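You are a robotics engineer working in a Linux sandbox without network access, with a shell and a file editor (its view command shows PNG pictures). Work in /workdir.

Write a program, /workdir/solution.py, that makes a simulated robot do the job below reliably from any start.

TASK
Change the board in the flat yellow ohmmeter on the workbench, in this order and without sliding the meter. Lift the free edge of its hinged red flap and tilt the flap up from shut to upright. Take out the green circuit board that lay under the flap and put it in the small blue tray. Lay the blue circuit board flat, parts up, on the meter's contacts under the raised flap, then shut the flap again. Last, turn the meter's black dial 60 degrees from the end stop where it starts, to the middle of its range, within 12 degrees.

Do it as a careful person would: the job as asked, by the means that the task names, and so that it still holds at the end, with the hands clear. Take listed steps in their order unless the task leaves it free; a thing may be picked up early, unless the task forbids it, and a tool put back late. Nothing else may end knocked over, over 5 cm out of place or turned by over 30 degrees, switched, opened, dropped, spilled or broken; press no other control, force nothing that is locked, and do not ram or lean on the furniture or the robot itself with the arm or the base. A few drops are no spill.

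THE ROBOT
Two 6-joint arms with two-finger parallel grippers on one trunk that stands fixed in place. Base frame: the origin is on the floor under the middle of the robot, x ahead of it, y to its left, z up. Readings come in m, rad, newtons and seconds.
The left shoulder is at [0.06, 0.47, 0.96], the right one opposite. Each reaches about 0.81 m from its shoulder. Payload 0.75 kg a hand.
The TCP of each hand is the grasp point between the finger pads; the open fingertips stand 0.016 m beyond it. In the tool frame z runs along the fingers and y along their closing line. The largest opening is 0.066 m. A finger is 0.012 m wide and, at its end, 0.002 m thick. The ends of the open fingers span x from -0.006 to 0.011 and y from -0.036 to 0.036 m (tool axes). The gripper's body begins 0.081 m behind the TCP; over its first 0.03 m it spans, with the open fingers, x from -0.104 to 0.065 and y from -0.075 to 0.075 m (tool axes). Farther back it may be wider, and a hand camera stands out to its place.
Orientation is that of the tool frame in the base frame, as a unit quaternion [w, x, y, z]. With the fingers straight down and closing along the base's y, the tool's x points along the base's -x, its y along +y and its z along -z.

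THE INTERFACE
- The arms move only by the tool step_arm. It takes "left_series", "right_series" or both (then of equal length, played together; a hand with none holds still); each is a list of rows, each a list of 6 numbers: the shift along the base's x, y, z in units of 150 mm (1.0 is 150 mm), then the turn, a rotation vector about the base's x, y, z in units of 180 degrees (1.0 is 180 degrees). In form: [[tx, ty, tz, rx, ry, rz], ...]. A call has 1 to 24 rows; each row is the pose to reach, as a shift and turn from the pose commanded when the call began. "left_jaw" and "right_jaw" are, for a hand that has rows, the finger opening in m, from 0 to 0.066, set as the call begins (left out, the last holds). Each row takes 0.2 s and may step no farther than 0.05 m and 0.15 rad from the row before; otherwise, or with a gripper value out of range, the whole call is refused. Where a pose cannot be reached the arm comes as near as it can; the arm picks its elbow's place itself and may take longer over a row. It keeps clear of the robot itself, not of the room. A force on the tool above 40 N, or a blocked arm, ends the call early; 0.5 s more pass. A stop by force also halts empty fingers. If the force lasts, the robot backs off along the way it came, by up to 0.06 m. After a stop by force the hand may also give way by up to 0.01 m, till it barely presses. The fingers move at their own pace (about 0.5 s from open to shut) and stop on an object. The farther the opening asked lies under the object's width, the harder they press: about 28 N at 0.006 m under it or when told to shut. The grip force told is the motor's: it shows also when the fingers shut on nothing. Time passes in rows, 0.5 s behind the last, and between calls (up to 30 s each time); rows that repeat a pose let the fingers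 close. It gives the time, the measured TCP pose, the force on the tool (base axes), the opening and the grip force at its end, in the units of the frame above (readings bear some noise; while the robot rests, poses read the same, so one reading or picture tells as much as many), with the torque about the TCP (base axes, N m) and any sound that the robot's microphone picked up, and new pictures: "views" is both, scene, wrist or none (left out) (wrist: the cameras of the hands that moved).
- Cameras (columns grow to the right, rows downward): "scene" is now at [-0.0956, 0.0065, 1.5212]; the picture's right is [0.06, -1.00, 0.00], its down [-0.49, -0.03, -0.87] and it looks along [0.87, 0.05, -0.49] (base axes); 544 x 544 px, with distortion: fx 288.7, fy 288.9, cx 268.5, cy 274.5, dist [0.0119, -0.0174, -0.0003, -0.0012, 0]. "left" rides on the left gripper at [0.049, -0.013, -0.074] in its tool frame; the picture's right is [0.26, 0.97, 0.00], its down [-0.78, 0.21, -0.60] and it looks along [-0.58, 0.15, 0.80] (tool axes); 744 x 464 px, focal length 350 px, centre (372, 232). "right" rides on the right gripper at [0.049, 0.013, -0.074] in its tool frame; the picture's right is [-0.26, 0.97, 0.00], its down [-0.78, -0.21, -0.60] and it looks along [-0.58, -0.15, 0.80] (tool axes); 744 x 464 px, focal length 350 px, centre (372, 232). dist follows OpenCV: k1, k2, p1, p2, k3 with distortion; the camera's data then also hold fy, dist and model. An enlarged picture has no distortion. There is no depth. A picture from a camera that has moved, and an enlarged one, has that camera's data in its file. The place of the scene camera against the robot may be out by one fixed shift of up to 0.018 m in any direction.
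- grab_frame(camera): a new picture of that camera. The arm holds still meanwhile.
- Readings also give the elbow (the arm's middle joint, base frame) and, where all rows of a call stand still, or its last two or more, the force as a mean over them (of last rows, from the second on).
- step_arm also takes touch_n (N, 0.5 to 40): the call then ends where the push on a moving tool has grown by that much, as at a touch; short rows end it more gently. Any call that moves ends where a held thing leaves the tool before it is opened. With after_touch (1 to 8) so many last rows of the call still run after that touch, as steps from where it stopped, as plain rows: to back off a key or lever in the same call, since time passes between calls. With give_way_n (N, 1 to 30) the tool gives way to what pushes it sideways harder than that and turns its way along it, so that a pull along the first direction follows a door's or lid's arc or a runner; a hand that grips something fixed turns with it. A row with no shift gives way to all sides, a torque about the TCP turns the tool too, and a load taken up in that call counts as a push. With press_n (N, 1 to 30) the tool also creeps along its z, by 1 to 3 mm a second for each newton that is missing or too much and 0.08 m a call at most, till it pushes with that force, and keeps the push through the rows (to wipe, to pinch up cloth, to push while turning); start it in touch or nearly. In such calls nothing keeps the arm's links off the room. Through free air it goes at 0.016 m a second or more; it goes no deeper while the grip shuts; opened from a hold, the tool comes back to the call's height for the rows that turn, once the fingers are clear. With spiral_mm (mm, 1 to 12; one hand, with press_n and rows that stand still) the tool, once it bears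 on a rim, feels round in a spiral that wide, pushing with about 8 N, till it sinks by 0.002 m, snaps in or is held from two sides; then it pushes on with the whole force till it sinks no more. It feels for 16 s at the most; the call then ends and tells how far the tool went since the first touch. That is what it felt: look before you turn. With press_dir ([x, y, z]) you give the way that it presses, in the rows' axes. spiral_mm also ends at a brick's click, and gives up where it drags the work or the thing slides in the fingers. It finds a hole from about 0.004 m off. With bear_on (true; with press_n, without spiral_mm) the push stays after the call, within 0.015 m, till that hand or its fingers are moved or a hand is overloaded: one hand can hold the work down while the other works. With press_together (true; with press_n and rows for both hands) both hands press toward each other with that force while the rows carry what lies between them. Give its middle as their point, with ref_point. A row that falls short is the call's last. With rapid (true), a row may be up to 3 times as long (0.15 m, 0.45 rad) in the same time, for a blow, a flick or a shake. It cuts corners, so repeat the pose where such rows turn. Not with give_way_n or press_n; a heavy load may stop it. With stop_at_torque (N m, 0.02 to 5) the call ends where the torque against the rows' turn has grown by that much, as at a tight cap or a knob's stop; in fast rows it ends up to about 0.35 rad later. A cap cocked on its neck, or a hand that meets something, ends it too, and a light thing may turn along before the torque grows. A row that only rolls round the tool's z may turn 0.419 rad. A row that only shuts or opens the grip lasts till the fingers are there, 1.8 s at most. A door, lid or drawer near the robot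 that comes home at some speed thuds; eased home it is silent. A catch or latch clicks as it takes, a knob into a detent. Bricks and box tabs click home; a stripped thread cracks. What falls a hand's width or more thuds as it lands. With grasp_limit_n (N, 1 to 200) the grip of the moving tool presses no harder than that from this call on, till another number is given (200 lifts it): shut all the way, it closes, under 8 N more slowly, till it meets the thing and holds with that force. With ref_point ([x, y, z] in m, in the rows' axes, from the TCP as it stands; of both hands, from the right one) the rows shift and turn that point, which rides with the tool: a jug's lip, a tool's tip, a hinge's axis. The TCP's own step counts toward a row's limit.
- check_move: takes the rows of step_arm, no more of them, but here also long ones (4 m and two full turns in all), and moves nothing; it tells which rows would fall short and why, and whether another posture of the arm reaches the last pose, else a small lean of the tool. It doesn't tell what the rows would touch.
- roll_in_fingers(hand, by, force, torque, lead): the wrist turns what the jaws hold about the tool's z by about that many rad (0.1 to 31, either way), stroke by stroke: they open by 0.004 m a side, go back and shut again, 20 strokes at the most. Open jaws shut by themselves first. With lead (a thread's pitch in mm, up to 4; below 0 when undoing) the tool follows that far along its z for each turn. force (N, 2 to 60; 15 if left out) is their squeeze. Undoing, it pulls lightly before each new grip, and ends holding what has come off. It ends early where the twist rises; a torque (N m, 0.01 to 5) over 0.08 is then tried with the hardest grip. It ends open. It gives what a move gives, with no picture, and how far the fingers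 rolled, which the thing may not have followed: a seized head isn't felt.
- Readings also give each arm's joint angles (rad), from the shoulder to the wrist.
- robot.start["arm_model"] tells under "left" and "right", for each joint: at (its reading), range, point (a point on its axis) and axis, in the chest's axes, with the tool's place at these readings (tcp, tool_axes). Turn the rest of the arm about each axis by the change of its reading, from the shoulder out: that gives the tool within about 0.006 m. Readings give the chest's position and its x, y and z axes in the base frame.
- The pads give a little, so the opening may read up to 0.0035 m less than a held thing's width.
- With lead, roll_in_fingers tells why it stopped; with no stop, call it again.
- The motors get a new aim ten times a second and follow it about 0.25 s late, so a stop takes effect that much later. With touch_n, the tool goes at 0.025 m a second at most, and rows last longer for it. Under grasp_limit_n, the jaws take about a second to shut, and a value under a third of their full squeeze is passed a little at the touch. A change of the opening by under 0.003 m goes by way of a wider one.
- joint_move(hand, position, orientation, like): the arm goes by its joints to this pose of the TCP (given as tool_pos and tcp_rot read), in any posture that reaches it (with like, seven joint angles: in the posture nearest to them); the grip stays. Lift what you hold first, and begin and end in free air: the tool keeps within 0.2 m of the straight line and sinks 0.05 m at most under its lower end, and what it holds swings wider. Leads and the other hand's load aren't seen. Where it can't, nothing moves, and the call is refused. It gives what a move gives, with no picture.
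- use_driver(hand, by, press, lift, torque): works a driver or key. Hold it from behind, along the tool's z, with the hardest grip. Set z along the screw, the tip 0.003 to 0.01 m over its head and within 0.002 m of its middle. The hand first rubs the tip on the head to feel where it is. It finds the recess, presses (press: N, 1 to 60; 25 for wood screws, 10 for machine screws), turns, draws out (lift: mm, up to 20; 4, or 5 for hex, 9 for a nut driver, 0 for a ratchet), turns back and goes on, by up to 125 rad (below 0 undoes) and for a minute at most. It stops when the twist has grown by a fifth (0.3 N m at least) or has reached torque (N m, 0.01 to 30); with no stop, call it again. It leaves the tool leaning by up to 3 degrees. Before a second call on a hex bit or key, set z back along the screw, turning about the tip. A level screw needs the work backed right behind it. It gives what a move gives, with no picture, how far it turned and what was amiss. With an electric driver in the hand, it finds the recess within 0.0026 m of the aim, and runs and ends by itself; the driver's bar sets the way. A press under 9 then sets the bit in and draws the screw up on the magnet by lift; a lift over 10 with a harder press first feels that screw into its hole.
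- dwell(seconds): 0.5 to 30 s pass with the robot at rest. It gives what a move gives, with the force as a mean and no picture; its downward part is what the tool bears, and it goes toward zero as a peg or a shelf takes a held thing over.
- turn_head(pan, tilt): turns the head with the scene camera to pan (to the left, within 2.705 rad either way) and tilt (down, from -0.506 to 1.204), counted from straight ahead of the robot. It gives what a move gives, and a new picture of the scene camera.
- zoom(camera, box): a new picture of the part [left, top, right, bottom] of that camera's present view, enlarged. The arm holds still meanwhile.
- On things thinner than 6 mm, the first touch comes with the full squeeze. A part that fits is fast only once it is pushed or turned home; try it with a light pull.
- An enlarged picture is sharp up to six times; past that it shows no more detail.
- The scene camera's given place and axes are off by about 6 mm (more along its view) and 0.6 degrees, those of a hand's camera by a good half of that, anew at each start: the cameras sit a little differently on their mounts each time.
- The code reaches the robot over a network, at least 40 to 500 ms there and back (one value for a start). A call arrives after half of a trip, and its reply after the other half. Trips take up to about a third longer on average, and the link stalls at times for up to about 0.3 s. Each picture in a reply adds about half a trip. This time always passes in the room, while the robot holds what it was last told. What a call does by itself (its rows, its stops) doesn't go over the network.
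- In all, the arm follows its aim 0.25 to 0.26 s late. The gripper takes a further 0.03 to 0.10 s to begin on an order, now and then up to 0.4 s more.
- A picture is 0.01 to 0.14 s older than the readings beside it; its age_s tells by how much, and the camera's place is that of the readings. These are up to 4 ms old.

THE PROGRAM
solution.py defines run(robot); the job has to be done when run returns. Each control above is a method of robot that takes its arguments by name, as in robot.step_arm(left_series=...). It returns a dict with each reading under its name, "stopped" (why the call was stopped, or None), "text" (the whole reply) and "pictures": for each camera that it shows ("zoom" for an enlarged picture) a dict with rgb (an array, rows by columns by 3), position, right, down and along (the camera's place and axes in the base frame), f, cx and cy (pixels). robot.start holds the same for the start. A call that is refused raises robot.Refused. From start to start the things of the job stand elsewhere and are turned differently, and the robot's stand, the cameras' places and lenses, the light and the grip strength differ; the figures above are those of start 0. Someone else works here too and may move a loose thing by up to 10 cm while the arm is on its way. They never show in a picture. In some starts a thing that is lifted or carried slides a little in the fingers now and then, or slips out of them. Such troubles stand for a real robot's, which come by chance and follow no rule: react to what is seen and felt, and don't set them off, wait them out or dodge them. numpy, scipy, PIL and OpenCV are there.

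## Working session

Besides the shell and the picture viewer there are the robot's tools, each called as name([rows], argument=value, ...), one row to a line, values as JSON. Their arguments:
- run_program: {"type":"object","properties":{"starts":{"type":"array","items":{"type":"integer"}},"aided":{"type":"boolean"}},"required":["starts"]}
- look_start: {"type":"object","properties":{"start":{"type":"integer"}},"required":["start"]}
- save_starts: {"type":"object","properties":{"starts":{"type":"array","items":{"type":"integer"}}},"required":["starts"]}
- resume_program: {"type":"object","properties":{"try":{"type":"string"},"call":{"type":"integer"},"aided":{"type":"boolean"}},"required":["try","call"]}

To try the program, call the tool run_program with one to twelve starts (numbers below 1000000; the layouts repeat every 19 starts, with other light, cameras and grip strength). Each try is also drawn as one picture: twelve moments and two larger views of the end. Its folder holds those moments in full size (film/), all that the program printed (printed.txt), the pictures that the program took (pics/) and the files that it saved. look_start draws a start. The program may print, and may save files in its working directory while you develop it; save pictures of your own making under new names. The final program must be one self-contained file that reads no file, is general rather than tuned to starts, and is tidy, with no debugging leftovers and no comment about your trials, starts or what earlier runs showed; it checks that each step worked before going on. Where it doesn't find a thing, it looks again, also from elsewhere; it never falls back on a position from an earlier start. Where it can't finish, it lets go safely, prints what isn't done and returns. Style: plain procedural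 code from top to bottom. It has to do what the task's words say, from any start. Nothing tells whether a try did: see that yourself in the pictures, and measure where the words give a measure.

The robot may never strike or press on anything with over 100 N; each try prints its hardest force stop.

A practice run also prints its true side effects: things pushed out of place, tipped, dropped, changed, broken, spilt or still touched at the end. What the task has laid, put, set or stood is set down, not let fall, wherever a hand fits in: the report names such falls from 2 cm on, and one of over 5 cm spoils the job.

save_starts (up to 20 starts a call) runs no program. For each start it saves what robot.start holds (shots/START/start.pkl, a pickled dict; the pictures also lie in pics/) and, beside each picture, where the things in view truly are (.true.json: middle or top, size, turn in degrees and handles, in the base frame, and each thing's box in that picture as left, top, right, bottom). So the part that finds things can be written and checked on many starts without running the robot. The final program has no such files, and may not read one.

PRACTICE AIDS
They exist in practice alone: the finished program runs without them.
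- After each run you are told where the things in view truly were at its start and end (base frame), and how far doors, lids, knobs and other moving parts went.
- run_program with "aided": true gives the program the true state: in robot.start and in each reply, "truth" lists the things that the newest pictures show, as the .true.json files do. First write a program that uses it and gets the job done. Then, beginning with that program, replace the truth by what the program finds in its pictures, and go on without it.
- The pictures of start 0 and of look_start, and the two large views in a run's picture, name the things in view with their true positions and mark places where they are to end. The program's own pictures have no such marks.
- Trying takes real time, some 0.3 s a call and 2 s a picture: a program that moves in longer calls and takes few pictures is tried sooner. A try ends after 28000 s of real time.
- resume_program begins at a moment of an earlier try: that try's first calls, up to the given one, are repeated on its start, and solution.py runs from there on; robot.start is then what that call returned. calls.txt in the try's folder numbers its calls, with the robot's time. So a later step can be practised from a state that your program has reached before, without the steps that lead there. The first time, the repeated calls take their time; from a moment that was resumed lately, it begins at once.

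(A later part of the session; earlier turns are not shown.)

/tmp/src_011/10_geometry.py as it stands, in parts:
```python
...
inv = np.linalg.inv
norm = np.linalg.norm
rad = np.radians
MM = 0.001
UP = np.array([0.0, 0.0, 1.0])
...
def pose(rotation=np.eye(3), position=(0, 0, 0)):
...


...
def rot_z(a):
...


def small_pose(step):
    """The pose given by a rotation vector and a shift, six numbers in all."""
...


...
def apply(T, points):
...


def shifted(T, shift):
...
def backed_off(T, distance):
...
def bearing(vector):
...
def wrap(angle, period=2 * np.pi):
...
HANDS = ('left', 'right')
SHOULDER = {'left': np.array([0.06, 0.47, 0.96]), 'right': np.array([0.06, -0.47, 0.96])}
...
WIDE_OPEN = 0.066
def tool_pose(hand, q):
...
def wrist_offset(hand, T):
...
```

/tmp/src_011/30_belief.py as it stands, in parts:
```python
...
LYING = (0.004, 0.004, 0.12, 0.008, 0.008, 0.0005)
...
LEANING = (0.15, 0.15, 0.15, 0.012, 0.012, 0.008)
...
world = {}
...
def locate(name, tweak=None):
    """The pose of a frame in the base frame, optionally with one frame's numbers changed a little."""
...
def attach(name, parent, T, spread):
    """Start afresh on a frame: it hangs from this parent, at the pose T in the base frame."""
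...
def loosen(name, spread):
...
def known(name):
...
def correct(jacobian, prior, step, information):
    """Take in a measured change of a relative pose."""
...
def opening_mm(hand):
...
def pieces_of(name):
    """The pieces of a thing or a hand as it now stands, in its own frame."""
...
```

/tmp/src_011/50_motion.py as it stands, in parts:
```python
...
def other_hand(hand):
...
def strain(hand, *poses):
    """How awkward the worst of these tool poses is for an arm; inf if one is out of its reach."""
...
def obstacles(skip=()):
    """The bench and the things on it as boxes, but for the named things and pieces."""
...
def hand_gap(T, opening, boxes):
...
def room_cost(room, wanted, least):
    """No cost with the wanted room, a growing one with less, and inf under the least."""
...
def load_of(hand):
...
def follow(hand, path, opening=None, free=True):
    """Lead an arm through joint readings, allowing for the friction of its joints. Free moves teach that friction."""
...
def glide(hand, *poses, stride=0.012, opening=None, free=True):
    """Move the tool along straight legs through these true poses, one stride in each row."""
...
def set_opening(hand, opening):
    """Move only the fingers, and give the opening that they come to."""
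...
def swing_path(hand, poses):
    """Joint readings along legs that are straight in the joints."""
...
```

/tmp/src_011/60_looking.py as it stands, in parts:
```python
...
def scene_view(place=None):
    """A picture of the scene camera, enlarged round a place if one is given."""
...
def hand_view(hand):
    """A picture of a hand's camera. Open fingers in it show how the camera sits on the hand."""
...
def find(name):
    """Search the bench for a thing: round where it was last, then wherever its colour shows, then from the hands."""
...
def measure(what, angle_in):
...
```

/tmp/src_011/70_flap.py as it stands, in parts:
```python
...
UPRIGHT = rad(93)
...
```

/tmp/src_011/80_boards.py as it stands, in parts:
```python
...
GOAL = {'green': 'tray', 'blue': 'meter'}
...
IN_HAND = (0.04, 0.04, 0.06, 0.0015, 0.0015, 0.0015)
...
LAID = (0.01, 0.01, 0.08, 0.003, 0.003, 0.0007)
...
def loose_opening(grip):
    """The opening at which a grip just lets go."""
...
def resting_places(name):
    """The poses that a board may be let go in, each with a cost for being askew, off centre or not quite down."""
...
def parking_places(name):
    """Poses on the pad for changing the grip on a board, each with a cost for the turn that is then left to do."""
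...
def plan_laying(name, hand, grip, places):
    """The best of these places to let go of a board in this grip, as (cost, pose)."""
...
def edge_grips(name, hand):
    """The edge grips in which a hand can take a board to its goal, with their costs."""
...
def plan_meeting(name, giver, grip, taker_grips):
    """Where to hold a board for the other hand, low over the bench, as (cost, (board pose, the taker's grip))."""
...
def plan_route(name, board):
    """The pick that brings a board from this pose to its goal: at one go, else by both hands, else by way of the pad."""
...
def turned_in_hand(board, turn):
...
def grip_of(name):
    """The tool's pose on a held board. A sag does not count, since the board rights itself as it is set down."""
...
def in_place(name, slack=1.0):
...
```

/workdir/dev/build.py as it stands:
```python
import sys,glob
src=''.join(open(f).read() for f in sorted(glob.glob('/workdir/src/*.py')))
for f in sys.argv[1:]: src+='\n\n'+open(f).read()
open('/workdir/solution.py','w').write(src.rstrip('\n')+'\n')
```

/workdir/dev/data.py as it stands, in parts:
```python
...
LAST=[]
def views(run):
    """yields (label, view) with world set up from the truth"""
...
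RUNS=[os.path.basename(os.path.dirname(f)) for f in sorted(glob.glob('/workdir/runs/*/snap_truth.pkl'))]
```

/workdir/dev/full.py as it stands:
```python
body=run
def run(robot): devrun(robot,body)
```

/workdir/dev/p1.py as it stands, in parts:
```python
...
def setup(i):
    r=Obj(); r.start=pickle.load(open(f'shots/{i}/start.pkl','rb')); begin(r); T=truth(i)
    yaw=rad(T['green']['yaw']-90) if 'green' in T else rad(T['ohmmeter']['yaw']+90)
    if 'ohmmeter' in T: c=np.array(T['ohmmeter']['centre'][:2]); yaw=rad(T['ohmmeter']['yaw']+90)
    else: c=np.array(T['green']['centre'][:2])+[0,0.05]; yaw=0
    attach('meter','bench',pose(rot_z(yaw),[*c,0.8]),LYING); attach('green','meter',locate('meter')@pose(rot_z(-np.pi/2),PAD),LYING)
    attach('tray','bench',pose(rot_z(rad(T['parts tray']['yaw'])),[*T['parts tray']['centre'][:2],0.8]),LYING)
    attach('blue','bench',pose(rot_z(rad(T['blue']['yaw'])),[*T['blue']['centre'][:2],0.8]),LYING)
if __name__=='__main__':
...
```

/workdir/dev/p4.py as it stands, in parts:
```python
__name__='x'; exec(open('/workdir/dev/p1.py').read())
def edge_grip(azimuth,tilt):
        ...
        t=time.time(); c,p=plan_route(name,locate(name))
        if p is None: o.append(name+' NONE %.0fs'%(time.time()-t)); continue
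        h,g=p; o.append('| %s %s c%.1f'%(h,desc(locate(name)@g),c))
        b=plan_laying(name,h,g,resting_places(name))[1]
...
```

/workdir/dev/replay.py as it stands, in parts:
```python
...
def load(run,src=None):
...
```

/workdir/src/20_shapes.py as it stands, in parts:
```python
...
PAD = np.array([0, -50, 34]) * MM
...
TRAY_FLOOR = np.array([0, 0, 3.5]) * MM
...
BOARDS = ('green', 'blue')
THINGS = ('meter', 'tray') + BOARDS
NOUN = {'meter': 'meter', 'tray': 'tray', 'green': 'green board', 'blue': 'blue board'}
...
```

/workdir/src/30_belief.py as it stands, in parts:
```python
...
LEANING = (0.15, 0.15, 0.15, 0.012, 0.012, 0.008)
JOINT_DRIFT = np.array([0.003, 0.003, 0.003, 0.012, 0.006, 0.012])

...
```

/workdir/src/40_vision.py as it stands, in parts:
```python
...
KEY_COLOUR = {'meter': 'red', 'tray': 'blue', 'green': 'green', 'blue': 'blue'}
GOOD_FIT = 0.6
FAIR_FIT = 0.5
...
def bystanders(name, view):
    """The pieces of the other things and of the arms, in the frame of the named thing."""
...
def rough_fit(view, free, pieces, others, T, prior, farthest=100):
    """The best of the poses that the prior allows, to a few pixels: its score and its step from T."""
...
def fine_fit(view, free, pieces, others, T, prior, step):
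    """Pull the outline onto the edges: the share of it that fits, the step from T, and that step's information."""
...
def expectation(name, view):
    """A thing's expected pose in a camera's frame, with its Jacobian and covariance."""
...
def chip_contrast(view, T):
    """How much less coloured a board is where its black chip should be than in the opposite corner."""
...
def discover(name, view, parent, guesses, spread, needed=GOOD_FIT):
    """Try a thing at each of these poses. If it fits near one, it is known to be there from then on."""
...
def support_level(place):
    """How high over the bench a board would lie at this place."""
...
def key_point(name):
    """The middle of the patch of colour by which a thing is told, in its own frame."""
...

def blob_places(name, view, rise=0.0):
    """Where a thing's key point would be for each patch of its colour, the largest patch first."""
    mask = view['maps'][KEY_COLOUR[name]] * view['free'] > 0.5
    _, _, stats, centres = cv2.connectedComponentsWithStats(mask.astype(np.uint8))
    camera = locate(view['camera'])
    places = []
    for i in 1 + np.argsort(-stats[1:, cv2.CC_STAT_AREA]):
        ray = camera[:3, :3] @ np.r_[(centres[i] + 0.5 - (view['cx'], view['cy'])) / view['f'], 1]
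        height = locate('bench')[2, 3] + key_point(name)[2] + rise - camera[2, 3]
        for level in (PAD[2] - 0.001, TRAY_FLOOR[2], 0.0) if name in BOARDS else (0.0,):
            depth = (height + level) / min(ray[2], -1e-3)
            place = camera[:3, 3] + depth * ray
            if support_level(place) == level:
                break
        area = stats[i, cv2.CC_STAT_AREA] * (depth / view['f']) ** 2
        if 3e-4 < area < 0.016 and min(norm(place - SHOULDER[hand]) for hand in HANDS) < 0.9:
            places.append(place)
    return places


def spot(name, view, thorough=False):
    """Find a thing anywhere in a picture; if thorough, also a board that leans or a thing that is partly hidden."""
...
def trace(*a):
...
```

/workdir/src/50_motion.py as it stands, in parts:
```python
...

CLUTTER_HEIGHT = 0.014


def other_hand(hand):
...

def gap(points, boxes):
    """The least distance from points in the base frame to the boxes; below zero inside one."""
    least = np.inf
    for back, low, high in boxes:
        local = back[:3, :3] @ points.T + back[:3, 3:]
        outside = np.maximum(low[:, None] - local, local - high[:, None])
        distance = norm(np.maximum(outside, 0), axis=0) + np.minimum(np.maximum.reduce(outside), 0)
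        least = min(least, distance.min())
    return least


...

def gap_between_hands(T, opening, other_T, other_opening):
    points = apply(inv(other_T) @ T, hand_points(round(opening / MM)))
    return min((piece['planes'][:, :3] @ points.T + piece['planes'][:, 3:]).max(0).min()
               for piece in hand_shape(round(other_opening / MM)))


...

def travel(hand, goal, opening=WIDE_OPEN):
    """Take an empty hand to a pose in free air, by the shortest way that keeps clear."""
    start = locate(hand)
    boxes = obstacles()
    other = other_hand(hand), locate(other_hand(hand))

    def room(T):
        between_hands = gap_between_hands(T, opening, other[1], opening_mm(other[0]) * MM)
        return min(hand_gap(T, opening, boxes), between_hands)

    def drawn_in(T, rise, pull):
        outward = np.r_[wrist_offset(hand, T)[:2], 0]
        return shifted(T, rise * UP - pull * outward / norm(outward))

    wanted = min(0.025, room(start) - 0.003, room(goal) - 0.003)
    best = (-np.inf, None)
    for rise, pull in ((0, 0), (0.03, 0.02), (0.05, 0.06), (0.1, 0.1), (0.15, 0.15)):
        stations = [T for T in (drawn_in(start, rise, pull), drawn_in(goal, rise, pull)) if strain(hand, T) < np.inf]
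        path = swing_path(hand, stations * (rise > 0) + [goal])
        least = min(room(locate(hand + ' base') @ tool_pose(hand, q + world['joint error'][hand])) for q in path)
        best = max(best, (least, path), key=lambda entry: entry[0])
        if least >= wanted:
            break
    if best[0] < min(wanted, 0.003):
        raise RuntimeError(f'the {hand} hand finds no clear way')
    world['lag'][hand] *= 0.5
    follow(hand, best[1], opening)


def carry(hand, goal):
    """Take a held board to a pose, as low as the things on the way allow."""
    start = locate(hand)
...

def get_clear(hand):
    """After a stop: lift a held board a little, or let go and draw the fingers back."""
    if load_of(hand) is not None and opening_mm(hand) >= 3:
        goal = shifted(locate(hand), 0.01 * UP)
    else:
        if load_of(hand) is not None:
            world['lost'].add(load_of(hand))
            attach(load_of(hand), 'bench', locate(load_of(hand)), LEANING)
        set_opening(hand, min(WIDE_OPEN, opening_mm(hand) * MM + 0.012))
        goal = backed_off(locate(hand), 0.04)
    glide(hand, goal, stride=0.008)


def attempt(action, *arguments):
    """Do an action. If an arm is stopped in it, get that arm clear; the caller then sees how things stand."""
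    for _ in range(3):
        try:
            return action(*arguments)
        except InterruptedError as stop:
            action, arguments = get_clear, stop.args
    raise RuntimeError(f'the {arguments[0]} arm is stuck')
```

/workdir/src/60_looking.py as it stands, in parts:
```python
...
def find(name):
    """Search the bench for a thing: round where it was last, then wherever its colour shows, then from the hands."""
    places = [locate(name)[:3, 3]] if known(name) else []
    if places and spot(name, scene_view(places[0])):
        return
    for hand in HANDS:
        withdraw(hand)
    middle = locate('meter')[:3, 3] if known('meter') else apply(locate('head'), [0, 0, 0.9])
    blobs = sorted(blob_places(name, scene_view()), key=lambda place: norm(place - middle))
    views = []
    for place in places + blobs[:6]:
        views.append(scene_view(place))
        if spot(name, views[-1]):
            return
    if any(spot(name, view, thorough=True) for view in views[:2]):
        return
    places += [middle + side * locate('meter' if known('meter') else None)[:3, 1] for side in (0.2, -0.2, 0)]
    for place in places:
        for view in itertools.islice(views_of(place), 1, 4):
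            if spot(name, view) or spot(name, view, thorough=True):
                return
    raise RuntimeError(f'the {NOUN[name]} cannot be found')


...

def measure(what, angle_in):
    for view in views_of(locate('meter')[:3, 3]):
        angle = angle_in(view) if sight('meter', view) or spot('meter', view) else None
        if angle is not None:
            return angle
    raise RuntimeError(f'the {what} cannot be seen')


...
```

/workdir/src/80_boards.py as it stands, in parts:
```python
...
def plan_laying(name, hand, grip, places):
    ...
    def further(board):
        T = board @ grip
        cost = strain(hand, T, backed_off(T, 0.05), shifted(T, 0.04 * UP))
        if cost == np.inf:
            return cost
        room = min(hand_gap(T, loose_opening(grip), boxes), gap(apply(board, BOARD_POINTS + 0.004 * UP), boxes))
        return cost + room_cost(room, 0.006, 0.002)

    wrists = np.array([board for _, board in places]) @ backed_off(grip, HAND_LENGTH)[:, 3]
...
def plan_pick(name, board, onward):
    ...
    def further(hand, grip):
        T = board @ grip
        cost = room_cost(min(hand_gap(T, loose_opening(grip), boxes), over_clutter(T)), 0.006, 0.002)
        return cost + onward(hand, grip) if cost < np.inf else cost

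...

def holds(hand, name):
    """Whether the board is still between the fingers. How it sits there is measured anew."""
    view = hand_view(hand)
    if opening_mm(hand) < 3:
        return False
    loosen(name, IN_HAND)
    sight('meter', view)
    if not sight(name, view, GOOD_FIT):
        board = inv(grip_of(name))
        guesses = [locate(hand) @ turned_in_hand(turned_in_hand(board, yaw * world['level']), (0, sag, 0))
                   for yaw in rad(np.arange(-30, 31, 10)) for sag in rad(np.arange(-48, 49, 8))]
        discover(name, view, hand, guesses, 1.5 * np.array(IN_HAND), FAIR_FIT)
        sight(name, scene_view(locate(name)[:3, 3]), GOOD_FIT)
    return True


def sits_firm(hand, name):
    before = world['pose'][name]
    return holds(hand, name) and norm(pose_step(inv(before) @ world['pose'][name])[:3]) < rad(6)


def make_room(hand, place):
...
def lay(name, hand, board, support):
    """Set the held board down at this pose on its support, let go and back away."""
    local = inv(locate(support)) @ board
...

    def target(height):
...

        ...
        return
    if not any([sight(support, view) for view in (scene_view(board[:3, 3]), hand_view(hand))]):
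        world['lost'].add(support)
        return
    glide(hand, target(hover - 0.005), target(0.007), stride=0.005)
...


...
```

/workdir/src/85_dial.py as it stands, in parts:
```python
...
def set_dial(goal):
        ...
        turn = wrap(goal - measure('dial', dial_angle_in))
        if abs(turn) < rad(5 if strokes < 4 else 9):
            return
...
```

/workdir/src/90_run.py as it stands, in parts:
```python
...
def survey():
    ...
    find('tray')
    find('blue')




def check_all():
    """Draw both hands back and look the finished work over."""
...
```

```bash
cd /workdir && cat > dev/ed.py <<'E'
def sub(f,a,b,n=1):
    s=open(f).read(); assert s.count(a)>=1,(f,a); assert n==0 or s.count(a)==n,(f,a,s.count(a)); open(f,'w').write(s.replace(a,b))
def redef(f,name,new):
    s=open(f).read(); i=s.index('\ndef %s('%name)+1; j=s.find('\n\n\n',i)
    if j<0: j=len(s.rstrip('\n'))
    open(f,'w').write(s[:i]+new.strip('\n')+s[j:])
G='src/10_geometry.py'; S='src/20_shapes.py'; B='src/30_belief.py'; V='src/40_vision.py'; M='src/50_motion.py'; K='src/60_looking.py'; F='src/70_flap.py'; D='src/80_boards.py'; X='src/85_dial.py'; R='src/90_run.py'
E
python3 - <<'E'
exec(open('dev/ed.py').read())
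redef(V,'sight','''
def match(name, view):
    """Fit a thing, or the camera's own fingers, where expected: the share that fits, and what is to be learnt."""
    T, jacobian, prior = expectation(name, view)
    if name in HANDS:
        fit = (view, view['inside'], pieces_of(name)[:4], [], T, prior)
    else:
        fit = (view, view['free'], pieces_of(name), bystanders(name, view), T, prior)
    share, step, information = fine_fit(*fit, rough_fit(*fit)[1])
    surprise = np.sqrt(step @ inv(prior) @ step)
    trace('sight', name, view, T @ small_pose(step), share, surprise, step)
    back_to_front = name in BOARDS and chip_contrast(view, T @ small_pose(step)) < -0.4
    return 0.0 if surprise > 7 or back_to_front else share, (jacobian, prior, step, information)


def sight(name, view, needed=FAIR_FIT):
    """Whether a thing shows where expected. If it does, the picture improves what is known."""
    share, lesson = match(name, view)
    if share >= needed:
        correct(*lesson)
    return share >= needed
''')
sub(V,"""    mask = view['maps'][KEY_COLOUR[name]] * view['free'] > 0.5
""","""    mask = view['maps'][KEY_COLOUR[name]] * view['free'] > (0.9 if name == 'meter' else 0.5)
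""")
sub(V,"""        if 3e-4 < area < 0.016 and min(norm(place - SHOULDER[hand]) for hand in HANDS) < 0.9:
            places.append(place)
""","""        is_tray = name == 'blue' and support_level(place) == TRAY_FLOOR[2]
        if 3e-4 < area < 0.016 and within_work_area(place) and not is_tray:
            places.append(place)
""")
sub(V,"def blob_places(",'''def within_work_area(place):
    if known('meter') and (np.abs(apply(inv(locate('meter')), place)[:2] - (0.04, 0)) > (0.19, 0.48)).any():
        return False
    return min(norm(place - SHOULDER[hand]) for hand in HANDS) < 0.9


def blob_places(''')
redef(D,'holds','''
def holds(hand, name):
    """Whether the board is still between the fingers. How it sits there is measured anew."""
    view = hand_view(hand)
    if opening_mm(hand) < 3:
        return False
    loosen(name, IN_HAND)
    sight('meter', view)
    share, lesson = match(name, view)
    if share < GOOD_FIT:
        board = inv(grip_of(name))
        guesses = [locate(hand) @ turned_in_hand(turned_in_hand(board, yaw * world['level']), (0, sag, 0))
                   for yaw in rad(np.arange(-30, 31, 10)) for sag in rad(np.arange(-48, 49, 8))]
        if discover(name, view, hand, guesses, 1.5 * np.array(IN_HAND), max(FAIR_FIT, share + 0.1)):
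            return True
    if share >= FAIR_FIT:
        correct(*lesson)
    else:
        sight(name, scene_view(locate(name)[:3, 3]), GOOD_FIT)
    return True
''')
# clutter at the back
sub(M,"CLUTTER_HEIGHT = 0.014\n","CLUTTER_HEIGHT = 0.014\nMACHINE_ZONES = ((0.135, 0.05), (0.155, 0.1), (0.185, 1.0))\n")
sub(M,"def gap(points, boxes):",'''def machine_zones():
    """Boxes round the machines at the back of the bench, from their distances behind the meter and their heights."""
    if not known('meter'):
        return []
    return [(inv(locate('meter')), np.array([back, -9, -1]), np.array([9, 9, top])) for back, top in MACHINE_ZONES]


def gap(points, boxes):''')
sub(M,"def gap_between_hands(",'''def intrusion_cost(T):
    """A cost for how far a hand reaches in among the machines."""
    return 40 * max(0, 0.01 - hand_gap(T, 0.022, machine_zones()))


def gap_between_hands(''')
redef(M,'travel','''
def travel(hand, goal, opening=WIDE_OPEN):
    """Take an empty hand to a pose in free air, by the shortest way that keeps clear."""
    start = locate(hand)
    boxes, zones, other = obstacles(), machine_zones(), other_hand(hand)
    other_pose = locate(other)

    def room(T):
        between_hands = gap_between_hands(T, opening, other_pose, opening_mm(other) * MM)
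        return np.array([min(hand_gap(T, opening, boxes), between_hands), hand_gap(T, opening, zones)])

    def drawn_in(T, rise, pull):
        outward = np.r_[wrist_offset(hand, T)[:2], 0]
        return shifted(T, rise * UP - pull * outward / norm(outward))

    wanted = np.minimum(0.025, np.minimum(room(start), room(goal)) - 0.003)
    best = (np.inf, None)
    for rise, pull in ((0, 0), (0.03, 0.02), (0.05, 0.06), (0.06, 0.1), (0.1, 0.1), (0.1, 0.16), (0.15, 0.2)):
        stations = [T for T in (drawn_in(start, rise, pull), drawn_in(goal, rise, pull)) if strain(hand, T) < np.inf]
        path = swing_path(hand, stations * (rise > 0) + [goal])
        base = locate(hand + ' base')
        least = np.min([room(base @ tool_pose(hand, q + world['joint error'][hand])) for q in path], axis=0)
        if least[0] >= min(wanted[0], 0.003):
            best = min(best, ((wanted - least).max(), path), key=lambda entry: entry[0])
        if best[0] <= 0:
            break
    if best[1] is None:
        raise RuntimeError(f'the {hand} hand finds no clear way')
    world['lag'][hand] *= 0.5
    follow(hand, best[1], opening)
''')
redef(M,'get_clear','''
def get_clear(hand, ways_tried=0):
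    """After a stop: lift a held board a little, or let go and draw the fingers back, or else in or up."""
    T, name = locate(hand), load_of(hand)
    if name is not None and opening_mm(hand) >= 3:
        ways = [0.01 * UP, -0.015 * T[:3, 2], np.zeros(3)]
    else:
        if name is not None:
            world['lost'].add(name)
            attach(name, 'bench', locate(name), LEANING)
        set_opening(hand, min(WIDE_OPEN, opening_mm(hand) * MM + 0.012))
        outward = np.r_[wrist_offset(hand, T)[:2], 0]
        ways = [-0.04 * T[:3, 2], -0.04 * outward / norm(outward), 0.03 * UP]
    glide(hand, shifted(T, ways[ways_tried]), stride=0.008)
''')
redef(M,'attempt','''
def attempt(action, *arguments):
    """Do an action. If an arm is stopped in it, get that arm clear; the caller then sees how things stand."""
    for ways_tried in range(4):
        try:
            return action(*arguments)
        except InterruptedError as stop:
            action, arguments = get_clear, (stop.args[0], ways_tried)
    raise RuntimeError(f'the {arguments[0]} arm is stuck')
''')
sub(K,"    boxes = obstacles()\n    options = []\n    for tilt, turn, distance","    boxes = obstacles() + machine_zones()\n    options = []\n    for tilt, turn, distance")
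sub(D,"        return cost + room_cost(room, 0.006, 0.002)\n","        return cost + room_cost(room, 0.006, 0.002) + intrusion_cost(T)\n")
sub(D,"        return cost + onward(hand, grip) if cost < np.inf else cost","        return cost + intrusion_cost(T) + onward(hand, grip) if cost < np.inf else cost")
E
sed -i "s/rot_z(rad(T\['blue'\]\['yaw'\]))/rot_z(rad(T['blue']['yaw']+180))/" dev/p1.py
python3 - <<'E'
s=open('/workdir/dev/p1.py').read()
s=s.replace("    else: c=np.array(T['green']['centre'][:2])+[0,0.05]; yaw=0","    else: c=np.array(T['green']['centre'][:2])+[0,0.05]; yaw=0")
open('/workdir/dev/p1.py','w').write(s)
E
cat > dev/p2.py <<'E'
__name__='x'; exec(open('/workdir/dev/p1.py').read())
def desc(T): return '%d/%d'%(round(np.degrees(wrap(bearing(T[:3,2])))),round(np.degrees(np.arccos(-T[2,2]))))
def route(name,o):
    for leg in range(3):
        t=time.time(); c,p=plan_route(name,locate(name))
        if p is None: o.append(name+' NONE %.0fs'%(time.time()-t)); return False
        h,g=p; o.append('| %s %s c%.1f'%(h,desc(locate(name)@g),c))
        b=plan_laying(name,h,g,resting_places(name))[1]
        if b is None:
            m=plan_meeting(name,h,g,edge_grips(name,other_hand(h)))[1]
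            if m is None:
                b=plan_laying(name,h,g,parking_places(name))[1]; o.append('park %s %.0fs'%(desc(b@g),time.time()-t)); attach(name,'meter',b,LAID)
                if in_place(name): return True
                continue
            b,g2=m; o.append('meet %s %s gap %.0f'%(desc(b@g),desc(b@g2),1000*gap_between_hands(g2,WIDE_OPEN,g,0.022))); h=other_hand(h); g=g2
            b=plan_laying(name,h,g,resting_places(name))[1]
        o.append('lay %s z%.0f room %.0f zone %.0f %.0fs'%(desc(b@g),b[2,3]*1000-800,1000*hand_gap(b@g,loose_opening(g),obstacles(skip=(name,'bench','pad','body'))),1000*hand_gap(b@g,0.022,machine_zones()),time.time()-t))
        attach(name,GOAL[name],b,LAID); return True
    return False
if 'NOMAIN' not in globals():
  for i in (map(int,sys.argv[1:]) if sys.argv[1:] else range(19)):
    setup(i); world['flap']=UPRIGHT; o=[str(i)]
    for name in BOARDS: route(name,o)
    print(*o,flush=True)
E
export OMP_NUM_THREADS=1; (timeout 560 python3 dev/p2.py 0 1 2 3 4 5 6 7 8 9 > /tmp/p2a.txt 2>&1 &  timeout 560 python3 dev/p2.py 10 11 12 13 14 15 16 17 18 > /tmp/p2b.txt 2>&1; wait); cat /tmp/p2a.txt /tmp/p2b.txt
```

```text
0 | right 20/33 c5.4 meet 50/33 -60/49 gap 19 lay 15/49 z15 room 5 zone 88 24s | right 39/41 c0.3 lay -5/41 z34 room 18 zone 114 0s
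1 | left 35/33 c0.1 lay 128/33 z4 room 6 zone 61 6s | left 43/33 c0.1 lay 70/33 z34 room 30 zone 135 1s
2 | right 50/45 c4.7 meet 60/50 -60/50 gap 17 lay -62/45 z11 room 5 zone 56 20s | right 71/45 c1.1 lay 5/45 z34 room 33 zone 140 0s
3 | right 20/37 c6.3 meet 40/37 -70/49 gap 19 lay -44/49 z15 room 5 zone 117 26s | right 43/49 c6.0 lay -35/49 z34 room 15 zone 110 0s
4 | right 70/49 c4.8 meet 61/54 -75/39 gap 16 lay -18/37 z11 room 5 zone 61 17s | right 23/41 c0.4 lay 30/41 z34 room 23 zone 109 0s
5 | right 20/37 c5.0 meet 60/37 -50/49 gap 19 lay -76/49 z15 room 5 zone 50 20s | right -18/37 c0.1 lay 60/37 z34 room 16 zone 99 0s
6 | right 50/41 c5.3 meet 41/49 -78/46 gap 14 lay -38/45 z11 room 5 zone 79 21s | right 25/33 c0.0 lay 50/33 z34 room 24 zone 129 0s
7 | right 70/45 c4.0 meet 60/50 -77/42 gap 15 lay 0/41 z7 room 5 zone 157 21s | right -47/37 c0.1 lay 40/37 z34 room 20 zone 108 0s
8 | right 50/41 c5.4 meet 29/61 -76/46 gap 14 lay -66/45 z11 room 5 zone 130 20s | right 88/33 c0.0 lay 5/33 z34 room 18 zone 113 0s
9 | right 20/37 c5.4 meet 40/37 -70/49 gap 19 lay 9/49 z15 room 5 zone 150 22s | right 18/33 c0.0 lay -10/33 z34 room 16 zone 112 0s
10 | right 50/41 c5.1 meet 33/51 -88/44 gap 14 lay -3/45 z11 room 5 zone 104 21s | right 19/33 c0.0 lay 5/33 z34 room 18 zone 113 0s
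11 | right 75/41 c7.7 meet 59/46 -81/41 gap 9 lay -31/41 z7 room 5 zone 135 28s | right 23/33 c0.0 lay 5/33 z34 room 18 zone 113 0s
12 | right 50/41 c5.0 meet 50/48 -69/48 gap 14 lay -87/45 z11 room 5 zone 89 21s | right 13/33 c0.0 lay 0/33 z34 room 17 zone 114 0s
13 | right 50/41 c5.5 meet 50/48 -70/52 gap 21 lay -7/49 z15 room 5 zone 167 21s | right -54/33 c0.0 lay 35/33 z34 room 18 zone 108 0s
14 | right 20/37 c5.4 meet 40/37 -70/49 gap 19 lay -87/49 z15 room 5 zone 78 22s | right -40/33 c0.0 lay 50/33 z34 room 17 zone 105 0s
15 | right 20/33 c4.9 meet 31/43 -61/54 gap 19 lay 6/49 z15 room 5 zone 74 20s | right 49/41 c0.4 lay 45/41 z34 room 36 zone 133 0s
16 | right 20/37 c5.5 meet 40/37 -70/49 gap 19 lay -70/49 z15 room 6 zone 90 23s | right -20/41 c0.2 lay 80/41 z34 room 7 zone 99 0s
17 | right 45/41 c5.2 meet 33/51 -83/45 gap 13 lay 0/45 z11 room 5 zone 87 19s | right -12/33 c0.1 lay 65/33 z34 room 15 zone 92 0s
18 | right 55/45 c5.7 meet 53/57 -56/55 gap 18 lay -65/45 z11 room 5 zone 87 17s | right 33/37 c0.1 lay 20/37 z34 room 23 zone 110 0s
```

```bash
cd /workdir && python3 - <<'E'
exec(open('dev/ed.py').read())
sub(B,"JOINT_DRIFT =","NUDGED = np.array([0, 0, 0.03, 0.003, 0.003, 0])\nJOINT_DRIFT =")
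redef(K,'look','''
def look(hand, *names):
    """Whether these things all show where expected, to the hand's camera or else to the head's."""
    view = hand_view(hand)
    if 'meter' not in names:
        sight('meter', view)
    for name in names:
        loosen(name, NUDGED * (name != 'meter' and world['parent'][name] not in HANDS))
        if not (sight(name, view) or sight(name, scene_view(locate(name)[:3, 3]))):
            return False
    return True
''')
sub(K,"""def measure(what, angle_in):
""","""def measure(what, angle_in):
    loosen('meter', NUDGED / 3)
""")
sub(K,"blobs[:6]","blobs[:8]")
sub(D,"""    if not any([sight(support, view) for view in (scene_view(board[:3, 3]), hand_view(hand))]):
        world['lost'].add(support)
""","""    if not look(hand, support):
        world['lost'].add(support)
""")
sub(D,"""    world['lost'].add(name)
    glide(hand, backed_off(locate(hand), 0.05), stride=0.008)
    if look(hand, name):
        world['lost'].discard(name)
""","""    world['lost'] |= {support, name}
    glide(hand, backed_off(locate(hand), 0.05), stride=0.008)
    if look(hand, support, name):
        world['lost'] -= {support, name}
""")
sub(X,"rad(5 if strokes < 4 else 9)","rad(6.5 if strokes < 4 else 9)")
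sub(R,"""    find('blue')




def""","""    find('blue')


def""")
sub(R,"""    for name in BOARDS:
        view = scene_view(locate(name)[:3, 3])
        if not (sight(name, view) or spot(name, view)) or not in_place(name, 2):
            raise RuntimeError(f'the {NOUN[name]} does not show in its place')
""","""    for name in ('tray',) + BOARDS:
        loosen(name, NUDGED)
        if not sight(name, scene_view(locate(name)[:3, 3])):
            find(name)
        if name in BOARDS and not in_place(name, 2):
            raise RuntimeError(f'the {NOUN[name]} is out of its place')
""")
E
cat > dev/c4.py <<'E'
# survey test on the collected pictures: spot each thing from scratch in each zoom
exec(open('/workdir/dev/data.py').read())
for run in RUNS:
    o=[run[-2:]]; V=dict(views(run)); 
    n,w=pickle.load(open('/workdir/runs/'+run+'/snap_truth.pkl','rb')); world.clear(); world.update(w)
    true={k:locate(k) for k in THINGS}
    for k in THINGS: del world['pose'][k]
    for k in('meter','tray','blue'):
        t=time.time(); P=blob_places(k,V['wide']); mid=locate('meter')[:3,3] if known('meter') else apply(locate('head'),[0,0,.9])
        P.sort(key=lambda p:norm(p-mid)); rank=np.argmin([norm((p-apply(true[k],key_point(k)))[:2]) for p in P])
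        ok=spot(k,V[k])
        if not ok: o.append(k+' FAIL'); attach(k,'bench',true[k],LYING); continue
        e=inv(true[k])@locate(k); o.append('%s r%d/%d %.2f d%s y%.0f %.0fs'%(k,rank,len(P),LAST[4],np.round(e[:3,3]*1000).astype(int),np.degrees(bearing(e[:3,0])),time.time()-t))
        if k=='meter': attach('green','meter',locate('meter')@pose(rot_z(-np.pi/2),PAD),LYING)
    print(*o,flush=True)
E
python3 dev/c4.py
```

```text
40 meter r0/6 0.83 d[-10  -4 -11] y0 3s tray r1/2 0.89 d[ 12  -2 -12] y-180 1s blue r0/1 0.86 d[  4   5 -12] y-0 1s
41 meter r0/7 0.85 d[-22  -2  -1] y0 2s tray r1/2 0.87 d[15 19 -2] y1 0s blue r0/1 0.78 d[-18  -5  -2] y0 1s
42 meter r0/4 0.86 d[-13  -7   1] y-0 3s tray r1/2 0.66 d[ 8  9 -2] y-0 1s blue r0/1 0.81 d[ 9 -9 -1] y-0 1s
43 meter r0/4 0.82 d[ 9 10  4] y0 2s tray r1/2 0.82 d[-10  15   3] y-180 0s blue r0/1 0.82 d[-15  -9   3] y0 1s
44 meter r0/4 0.80 d[-7 -7 -2] y0 2s tray r1/2 0.91 d[-13   3  -4] y0 0s blue r0/1 0.85 d[-7 -2 -4] y0 1s
45 meter r0/6 0.82 d[-23  -9 -10] y1 2s tray r1/2 0.74 d[ -8  24 -10] y1 1s blue r0/1 0.84 d[19  8 -7] y1 1s
47 meter r0/5 0.87 d[  8 -21  -7] y-1 2s tray r1/2 0.79 d[-8 22 -8] y179 0s blue r0/1 0.80 d[21 -4 -8] y-1 1s
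48 meter r0/5 0.85 d[-7  0 -6] y0 2s tray r0/2 0.77 d[-1 -5 -6] y180 0s blue r0/1 0.79 d[-2 -1 -6] y0 1s
49 meter r0/6 0.88 d[-17   2  -7] y-0 2s tray r1/2 0.82 d[-10  16  -6] y1 0s blue r0/1 0.82 d[ -6 -13  -5] y0 1s
50 meter r0/5 0.80 d[-1  4  1] y-0 2s tray r1/2 0.78 d[ 1 -4  0] y179 0s blue r0/1 0.83 d[-5  0  0] y-0 1s
```

```bash
cd /workdir && python3 dev/build.py dev/tail.py dev/full.py && python3 -m pyflakes solution.py 2>/dev/null | head
```

```text
(no output)
```

run_program(starts=[58,15,60,68])

```text
start 58: the program ran to its end; ended at 253 s after 103 calls; force stops 0; side effects: none; picture: runs/014_start58/film.png
truly, at the start (base frame, m): ohmmeter clamp middle [0.402, 0.518, 0.871], turned to -0.0 degrees (shut 0.0, open 100.0); circuit board middle [0.407, 0.523, 0.84], turned 135.0 degrees; parts tray middle [0.183, 0.733, 0.812], turned 48.0 degrees; circuit board middle [0.579, 0.518, 0.806], turned -72.0 degrees; ohmmeter contacts top [0.407, 0.523, 0.834], turned -45.0 degrees; ohmmeter range dial middle [0.325, 0.575, 0.846], turned to -0.0 degrees (shut 0.0, open 120.0); ohmmeter middle [0.372, 0.559, 0.833], turned -45.0 degrees; battery middle [0.515, 0.39, 0.807], turned -135.0 degrees; pillar drill switch middle [0.491, 0.746, 1.07], turned to -0.0 degrees (shut 0.0, open 50.0)
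truly, at the end (base frame, m): ohmmeter clamp middle [0.401, 0.518, 0.871], turned to -0.0 degrees (shut 0.0, open 100.0); circuit board middle [0.18, 0.737, 0.81], turned -132.0 degrees; parts tray middle [0.183, 0.733, 0.812], turned 48.0 degrees; circuit board middle [0.406, 0.524, 0.84], turned -44.0 degrees; ohmmeter contacts top [0.407, 0.523, 0.834], turned -45.0 degrees; ohmmeter range dial middle [0.324, 0.575, 0.846], turned to 59.6 degrees (shut 0.0, open 120.0); ohmmeter middle [0.371, 0.559, 0.833], turned -45.0 degrees; battery middle [0.515, 0.39, 0.807], turned -135.0 degrees
truly, parts that move: ohmmeter clamp turns from 0 (shut) to 100 (open) degrees: -0 at the start, -0 to 93 on the way, -0 at the end; ohmmeter range dial turns from 0 (shut) to 120 (open) degrees: -0 at the start, -0 to 59.6 on the way, 59.6 at the end; pillar drill switch turns from 0 (shut) to 50 (open) degrees: -0 at the start, -0 to -0 on the way, -0 at the end; pillar drill chuck guard turns from 0 (shut) to 120 (open) degrees: 0 at the start, 0 to 0 on the way, 0 at the end; pillar drill chuck turns from 0 (shut) to 360 (open) degrees: 0 at the start, 0 to 0 on the way, 0 at the end; workshop bench third drawer slides from 0 (shut) to 330 (open) mm: 0 at the start, 0 to 0 on the way, 0 at the end; soldering station temperature dial turns from 0 (shut) to 180 (open) degrees: 0 at the start, 0 to 0 on the way, 0 at the end; pillar drill quill slides from 0 (shut) to 60 (open) mm: -0 at the start, -0 to -0 on the way, -0 at the end
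The board is changed and the dial is set.
calls 103 cpu 79

start 15: the program ran to its end; ended at 207 s after 68 calls; force stops 0; side effects: none; picture: runs/014_start15/film.png
truly, at the start (base frame, m): ohmmeter clamp middle [0.6, -0.185, 0.871], turned to -0.0 degrees (shut 0.0, open 100.0); circuit board middle [0.608, -0.185, 0.84], turned 90.0 degrees; parts tray middle [0.677, 0.149, 0.812], turned -174.0 degrees; circuit board middle [0.725, -0.268, 0.806], turned -86.0 degrees; ohmmeter range dial middle [0.586, -0.09, 0.846], turned to -0.0 degrees (shut 0.0, open 120.0); battery middle [0.59, -0.354, 0.807], turned -180.0 degrees; ohmmeter middle [0.608, -0.135, 0.833], turned -90.0 degrees
truly, at the end (base frame, m): ohmmeter clamp middle [0.659, -0.185, 0.926], turned to 91.7 degrees (shut 0.0, open 100.0); circuit board middle [0.674, 0.148, 0.81], turned -175.0 degrees; parts tray middle [0.676, 0.149, 0.812], turned -175.0 degrees; circuit board middle [0.727, -0.269, 0.806], turned -86.0 degrees; ohmmeter contacts top [0.608, -0.185, 0.834], turned -90.0 degrees; ohmmeter range dial middle [0.586, -0.09, 0.846], turned to 0.0 degrees (shut 0.0, open 120.0)
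truly, parts that move: ohmmeter clamp turns from 0 (shut) to 100 (open) degrees: -0 at the start, -0 to 91.7 on the way, 91.7 at the end; ohmmeter range dial turns from 0 (shut) to 120 (open) degrees: -0 at the start, -0 to -0 on the way, 0 at the end; pillar drill chuck guard turns from 0 (shut) to 120 (open) degrees: 0 at the start, 0 to 0 on the way, 0 at the end; workshop bench third drawer slides from 0 (shut) to 330 (open) mm: 0 at the start, 0 to 0 on the way, 0 at the end; soldering station temperature dial turns from 0 (shut) to 180 (open) degrees: 0 at the start, 0 to 0 on the way, 0 at the end; pillar drill chuck turns from 0 (shut) to 360 (open) degrees: 0 at the start, 0 to 0 on the way, 0 at the end; pillar drill quill slides from 0 (shut) to 60 (open) mm: -0 at the start, -0 to -0 on the way, -0 at the end; soldering station switch turns from 0 (shut) to 50 (open) degrees: -0 at the start, -0 to -0 on the way, -0 at the end
Stopped: the right hand finds no clear way for the board. Not done: lay the blue board on the contacts, shut the flap, turn the dial, confirm the result.
calls 68 cpu 91

start 60: the program ran to its end; ended at 303 s after 128 calls; force stops 0; side effects: none; picture: runs/014_start60/film.png
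truly, at the start (base frame, m): ohmmeter clamp middle [0.6, -0.135, 0.871], turned to -0.0 degrees (shut 0.0, open 100.0); circuit board middle [0.608, -0.135, 0.84], turned 90.0 degrees; parts tray middle [0.624, 0.131, 0.812], turned 136.0 degrees; circuit board middle [0.725, -0.237, 0.806], turned 168.0 degrees; ohmmeter range dial middle [0.586, -0.04, 0.846], turned to -0.0 degrees (shut 0.0, open 120.0)
truly, at the end (base frame, m): ohmmeter clamp middle [0.601, -0.138, 0.871], turned to -0.0 degrees (shut 0.0, open 100.0); circuit board middle [0.616, 0.13, 0.81], turned 137.0 degrees; parts tray middle [0.619, 0.13, 0.812], turned 138.0 degrees; circuit board middle [0.607, -0.137, 0.84], turned 90.0 degrees; ohmmeter contacts top [0.609, -0.138, 0.834], turned -90.0 degrees; ohmmeter range dial middle [0.587, -0.043, 0.846], turned to 60.4 degrees (shut 0.0, open 120.0)
truly, parts that move: ohmmeter clamp turns from 0 (shut) to 100 (open) degrees: -0 at the start, -0 to 90.6 on the way, -0 at the end; ohmmeter range dial turns from 0 (shut) to 120 (open) degrees: -0 at the start, -0 to 60.4 on the way, 60.4 at the end; pillar drill chuck guard turns from 0 (shut) to 120 (open) degrees: 0 at the start, 0 to 0 on the way, 0 at the end; pillar drill chuck turns from 0 (shut) to 360 (open) degrees: 0 at the start, 0 to 0 on the way, 0 at the end; pillar drill quill slides from 0 (shut) to 60 (open) mm: -0 at the start, -0 to -0 on the way, -0 at the end; workshop bench third drawer slides from 0 (shut) to 330 (open) mm: 0 at the start, 0 to 0 on the way, 0 at the end; soldering station temperature dial turns from 0 (shut) to 180 (open) degrees: 0 at the start, 0 to 0 on the way, 0 at the end; pillar drill feed lever turns from 0 (shut) to 90 (open) degrees: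 -0 at the start, -0 to -0 on the way, -0 at the end
The board is changed and the dial is set.
calls 128 cpu 66

start 68: the program ran to its end; ended at 281 s after 104 calls; force stops 0; side effects: none; picture: runs/014_start68/film.png
truly, at the start (base frame, m): ohmmeter clamp middle [0.6, -0.105, 0.871], turned to -0.0 degrees (shut 0.0, open 100.0); circuit board middle [0.608, -0.105, 0.84], turned 90.0 degrees; parts tray middle [0.604, 0.2, 0.812], turned 59.0 degrees; circuit board middle [0.675, -0.249, 0.806], turned 108.0 degrees; ohmmeter range dial middle [0.586, -0.01, 0.846], turned to -0.0 degrees (shut 0.0, open 120.0); battery middle [0.59, -0.275, 0.807], turned -180.0 degrees; ohmmeter middle [0.608, -0.055, 0.833], turned -90.0 degrees
truly, at the end (base frame, m): ohmmeter clamp middle [0.6, -0.105, 0.871], turned to -0.0 degrees (shut 0.0, open 100.0); circuit board middle [0.606, 0.2, 0.81], turned 142.0 degrees; parts tray middle [0.604, 0.202, 0.812], turned 58.0 degrees; circuit board middle [0.608, -0.103, 0.84], turned 88.0 degrees; ohmmeter contacts top [0.608, -0.105, 0.834], turned -90.0 degrees; ohmmeter range dial middle [0.586, -0.01, 0.846], turned to 61.1 degrees (shut 0.0, open 120.0); hand brush middle [0.615, -0.68, 0.839], turned 93.0 degrees
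truly, parts that move: ohmmeter clamp turns from 0 (shut) to 100 (open) degrees: -0 at the start, -0 to 93.2 on the way, -0 at the end; ohmmeter range dial turns from 0 (shut) to 120 (open) degrees: -0 at the start, -0 to 61.1 on the way, 61.1 at the end; pillar drill chuck guard turns from 0 (shut) to 120 (open) degrees: 0 at the start, 0 to 0 on the way, 0 at the end; workshop bench third drawer slides from 0 (shut) to 330 (open) mm: 0 at the start, 0 to 0 on the way, 0 at the end; soldering station temperature dial turns from 0 (shut) to 180 (open) degrees: 0 at the start, 0 to 0 on the way, 0 at the end; pillar drill chuck turns from 0 (shut) to 360 (open) degrees: 0 at the start, 0 to 0 on the way, 0 at the end; soldering station switch turns from 0 (shut) to 50 (open) degrees: -0 at the start, -0 to -0 on the way, -0 at the end; pillar drill quill slides from 0 (shut) to 60 (open) mm: -0 at the start, -0 to -0 on the way, -0 at the end
The board is changed and the dial is set.
calls 104 cpu 114
```

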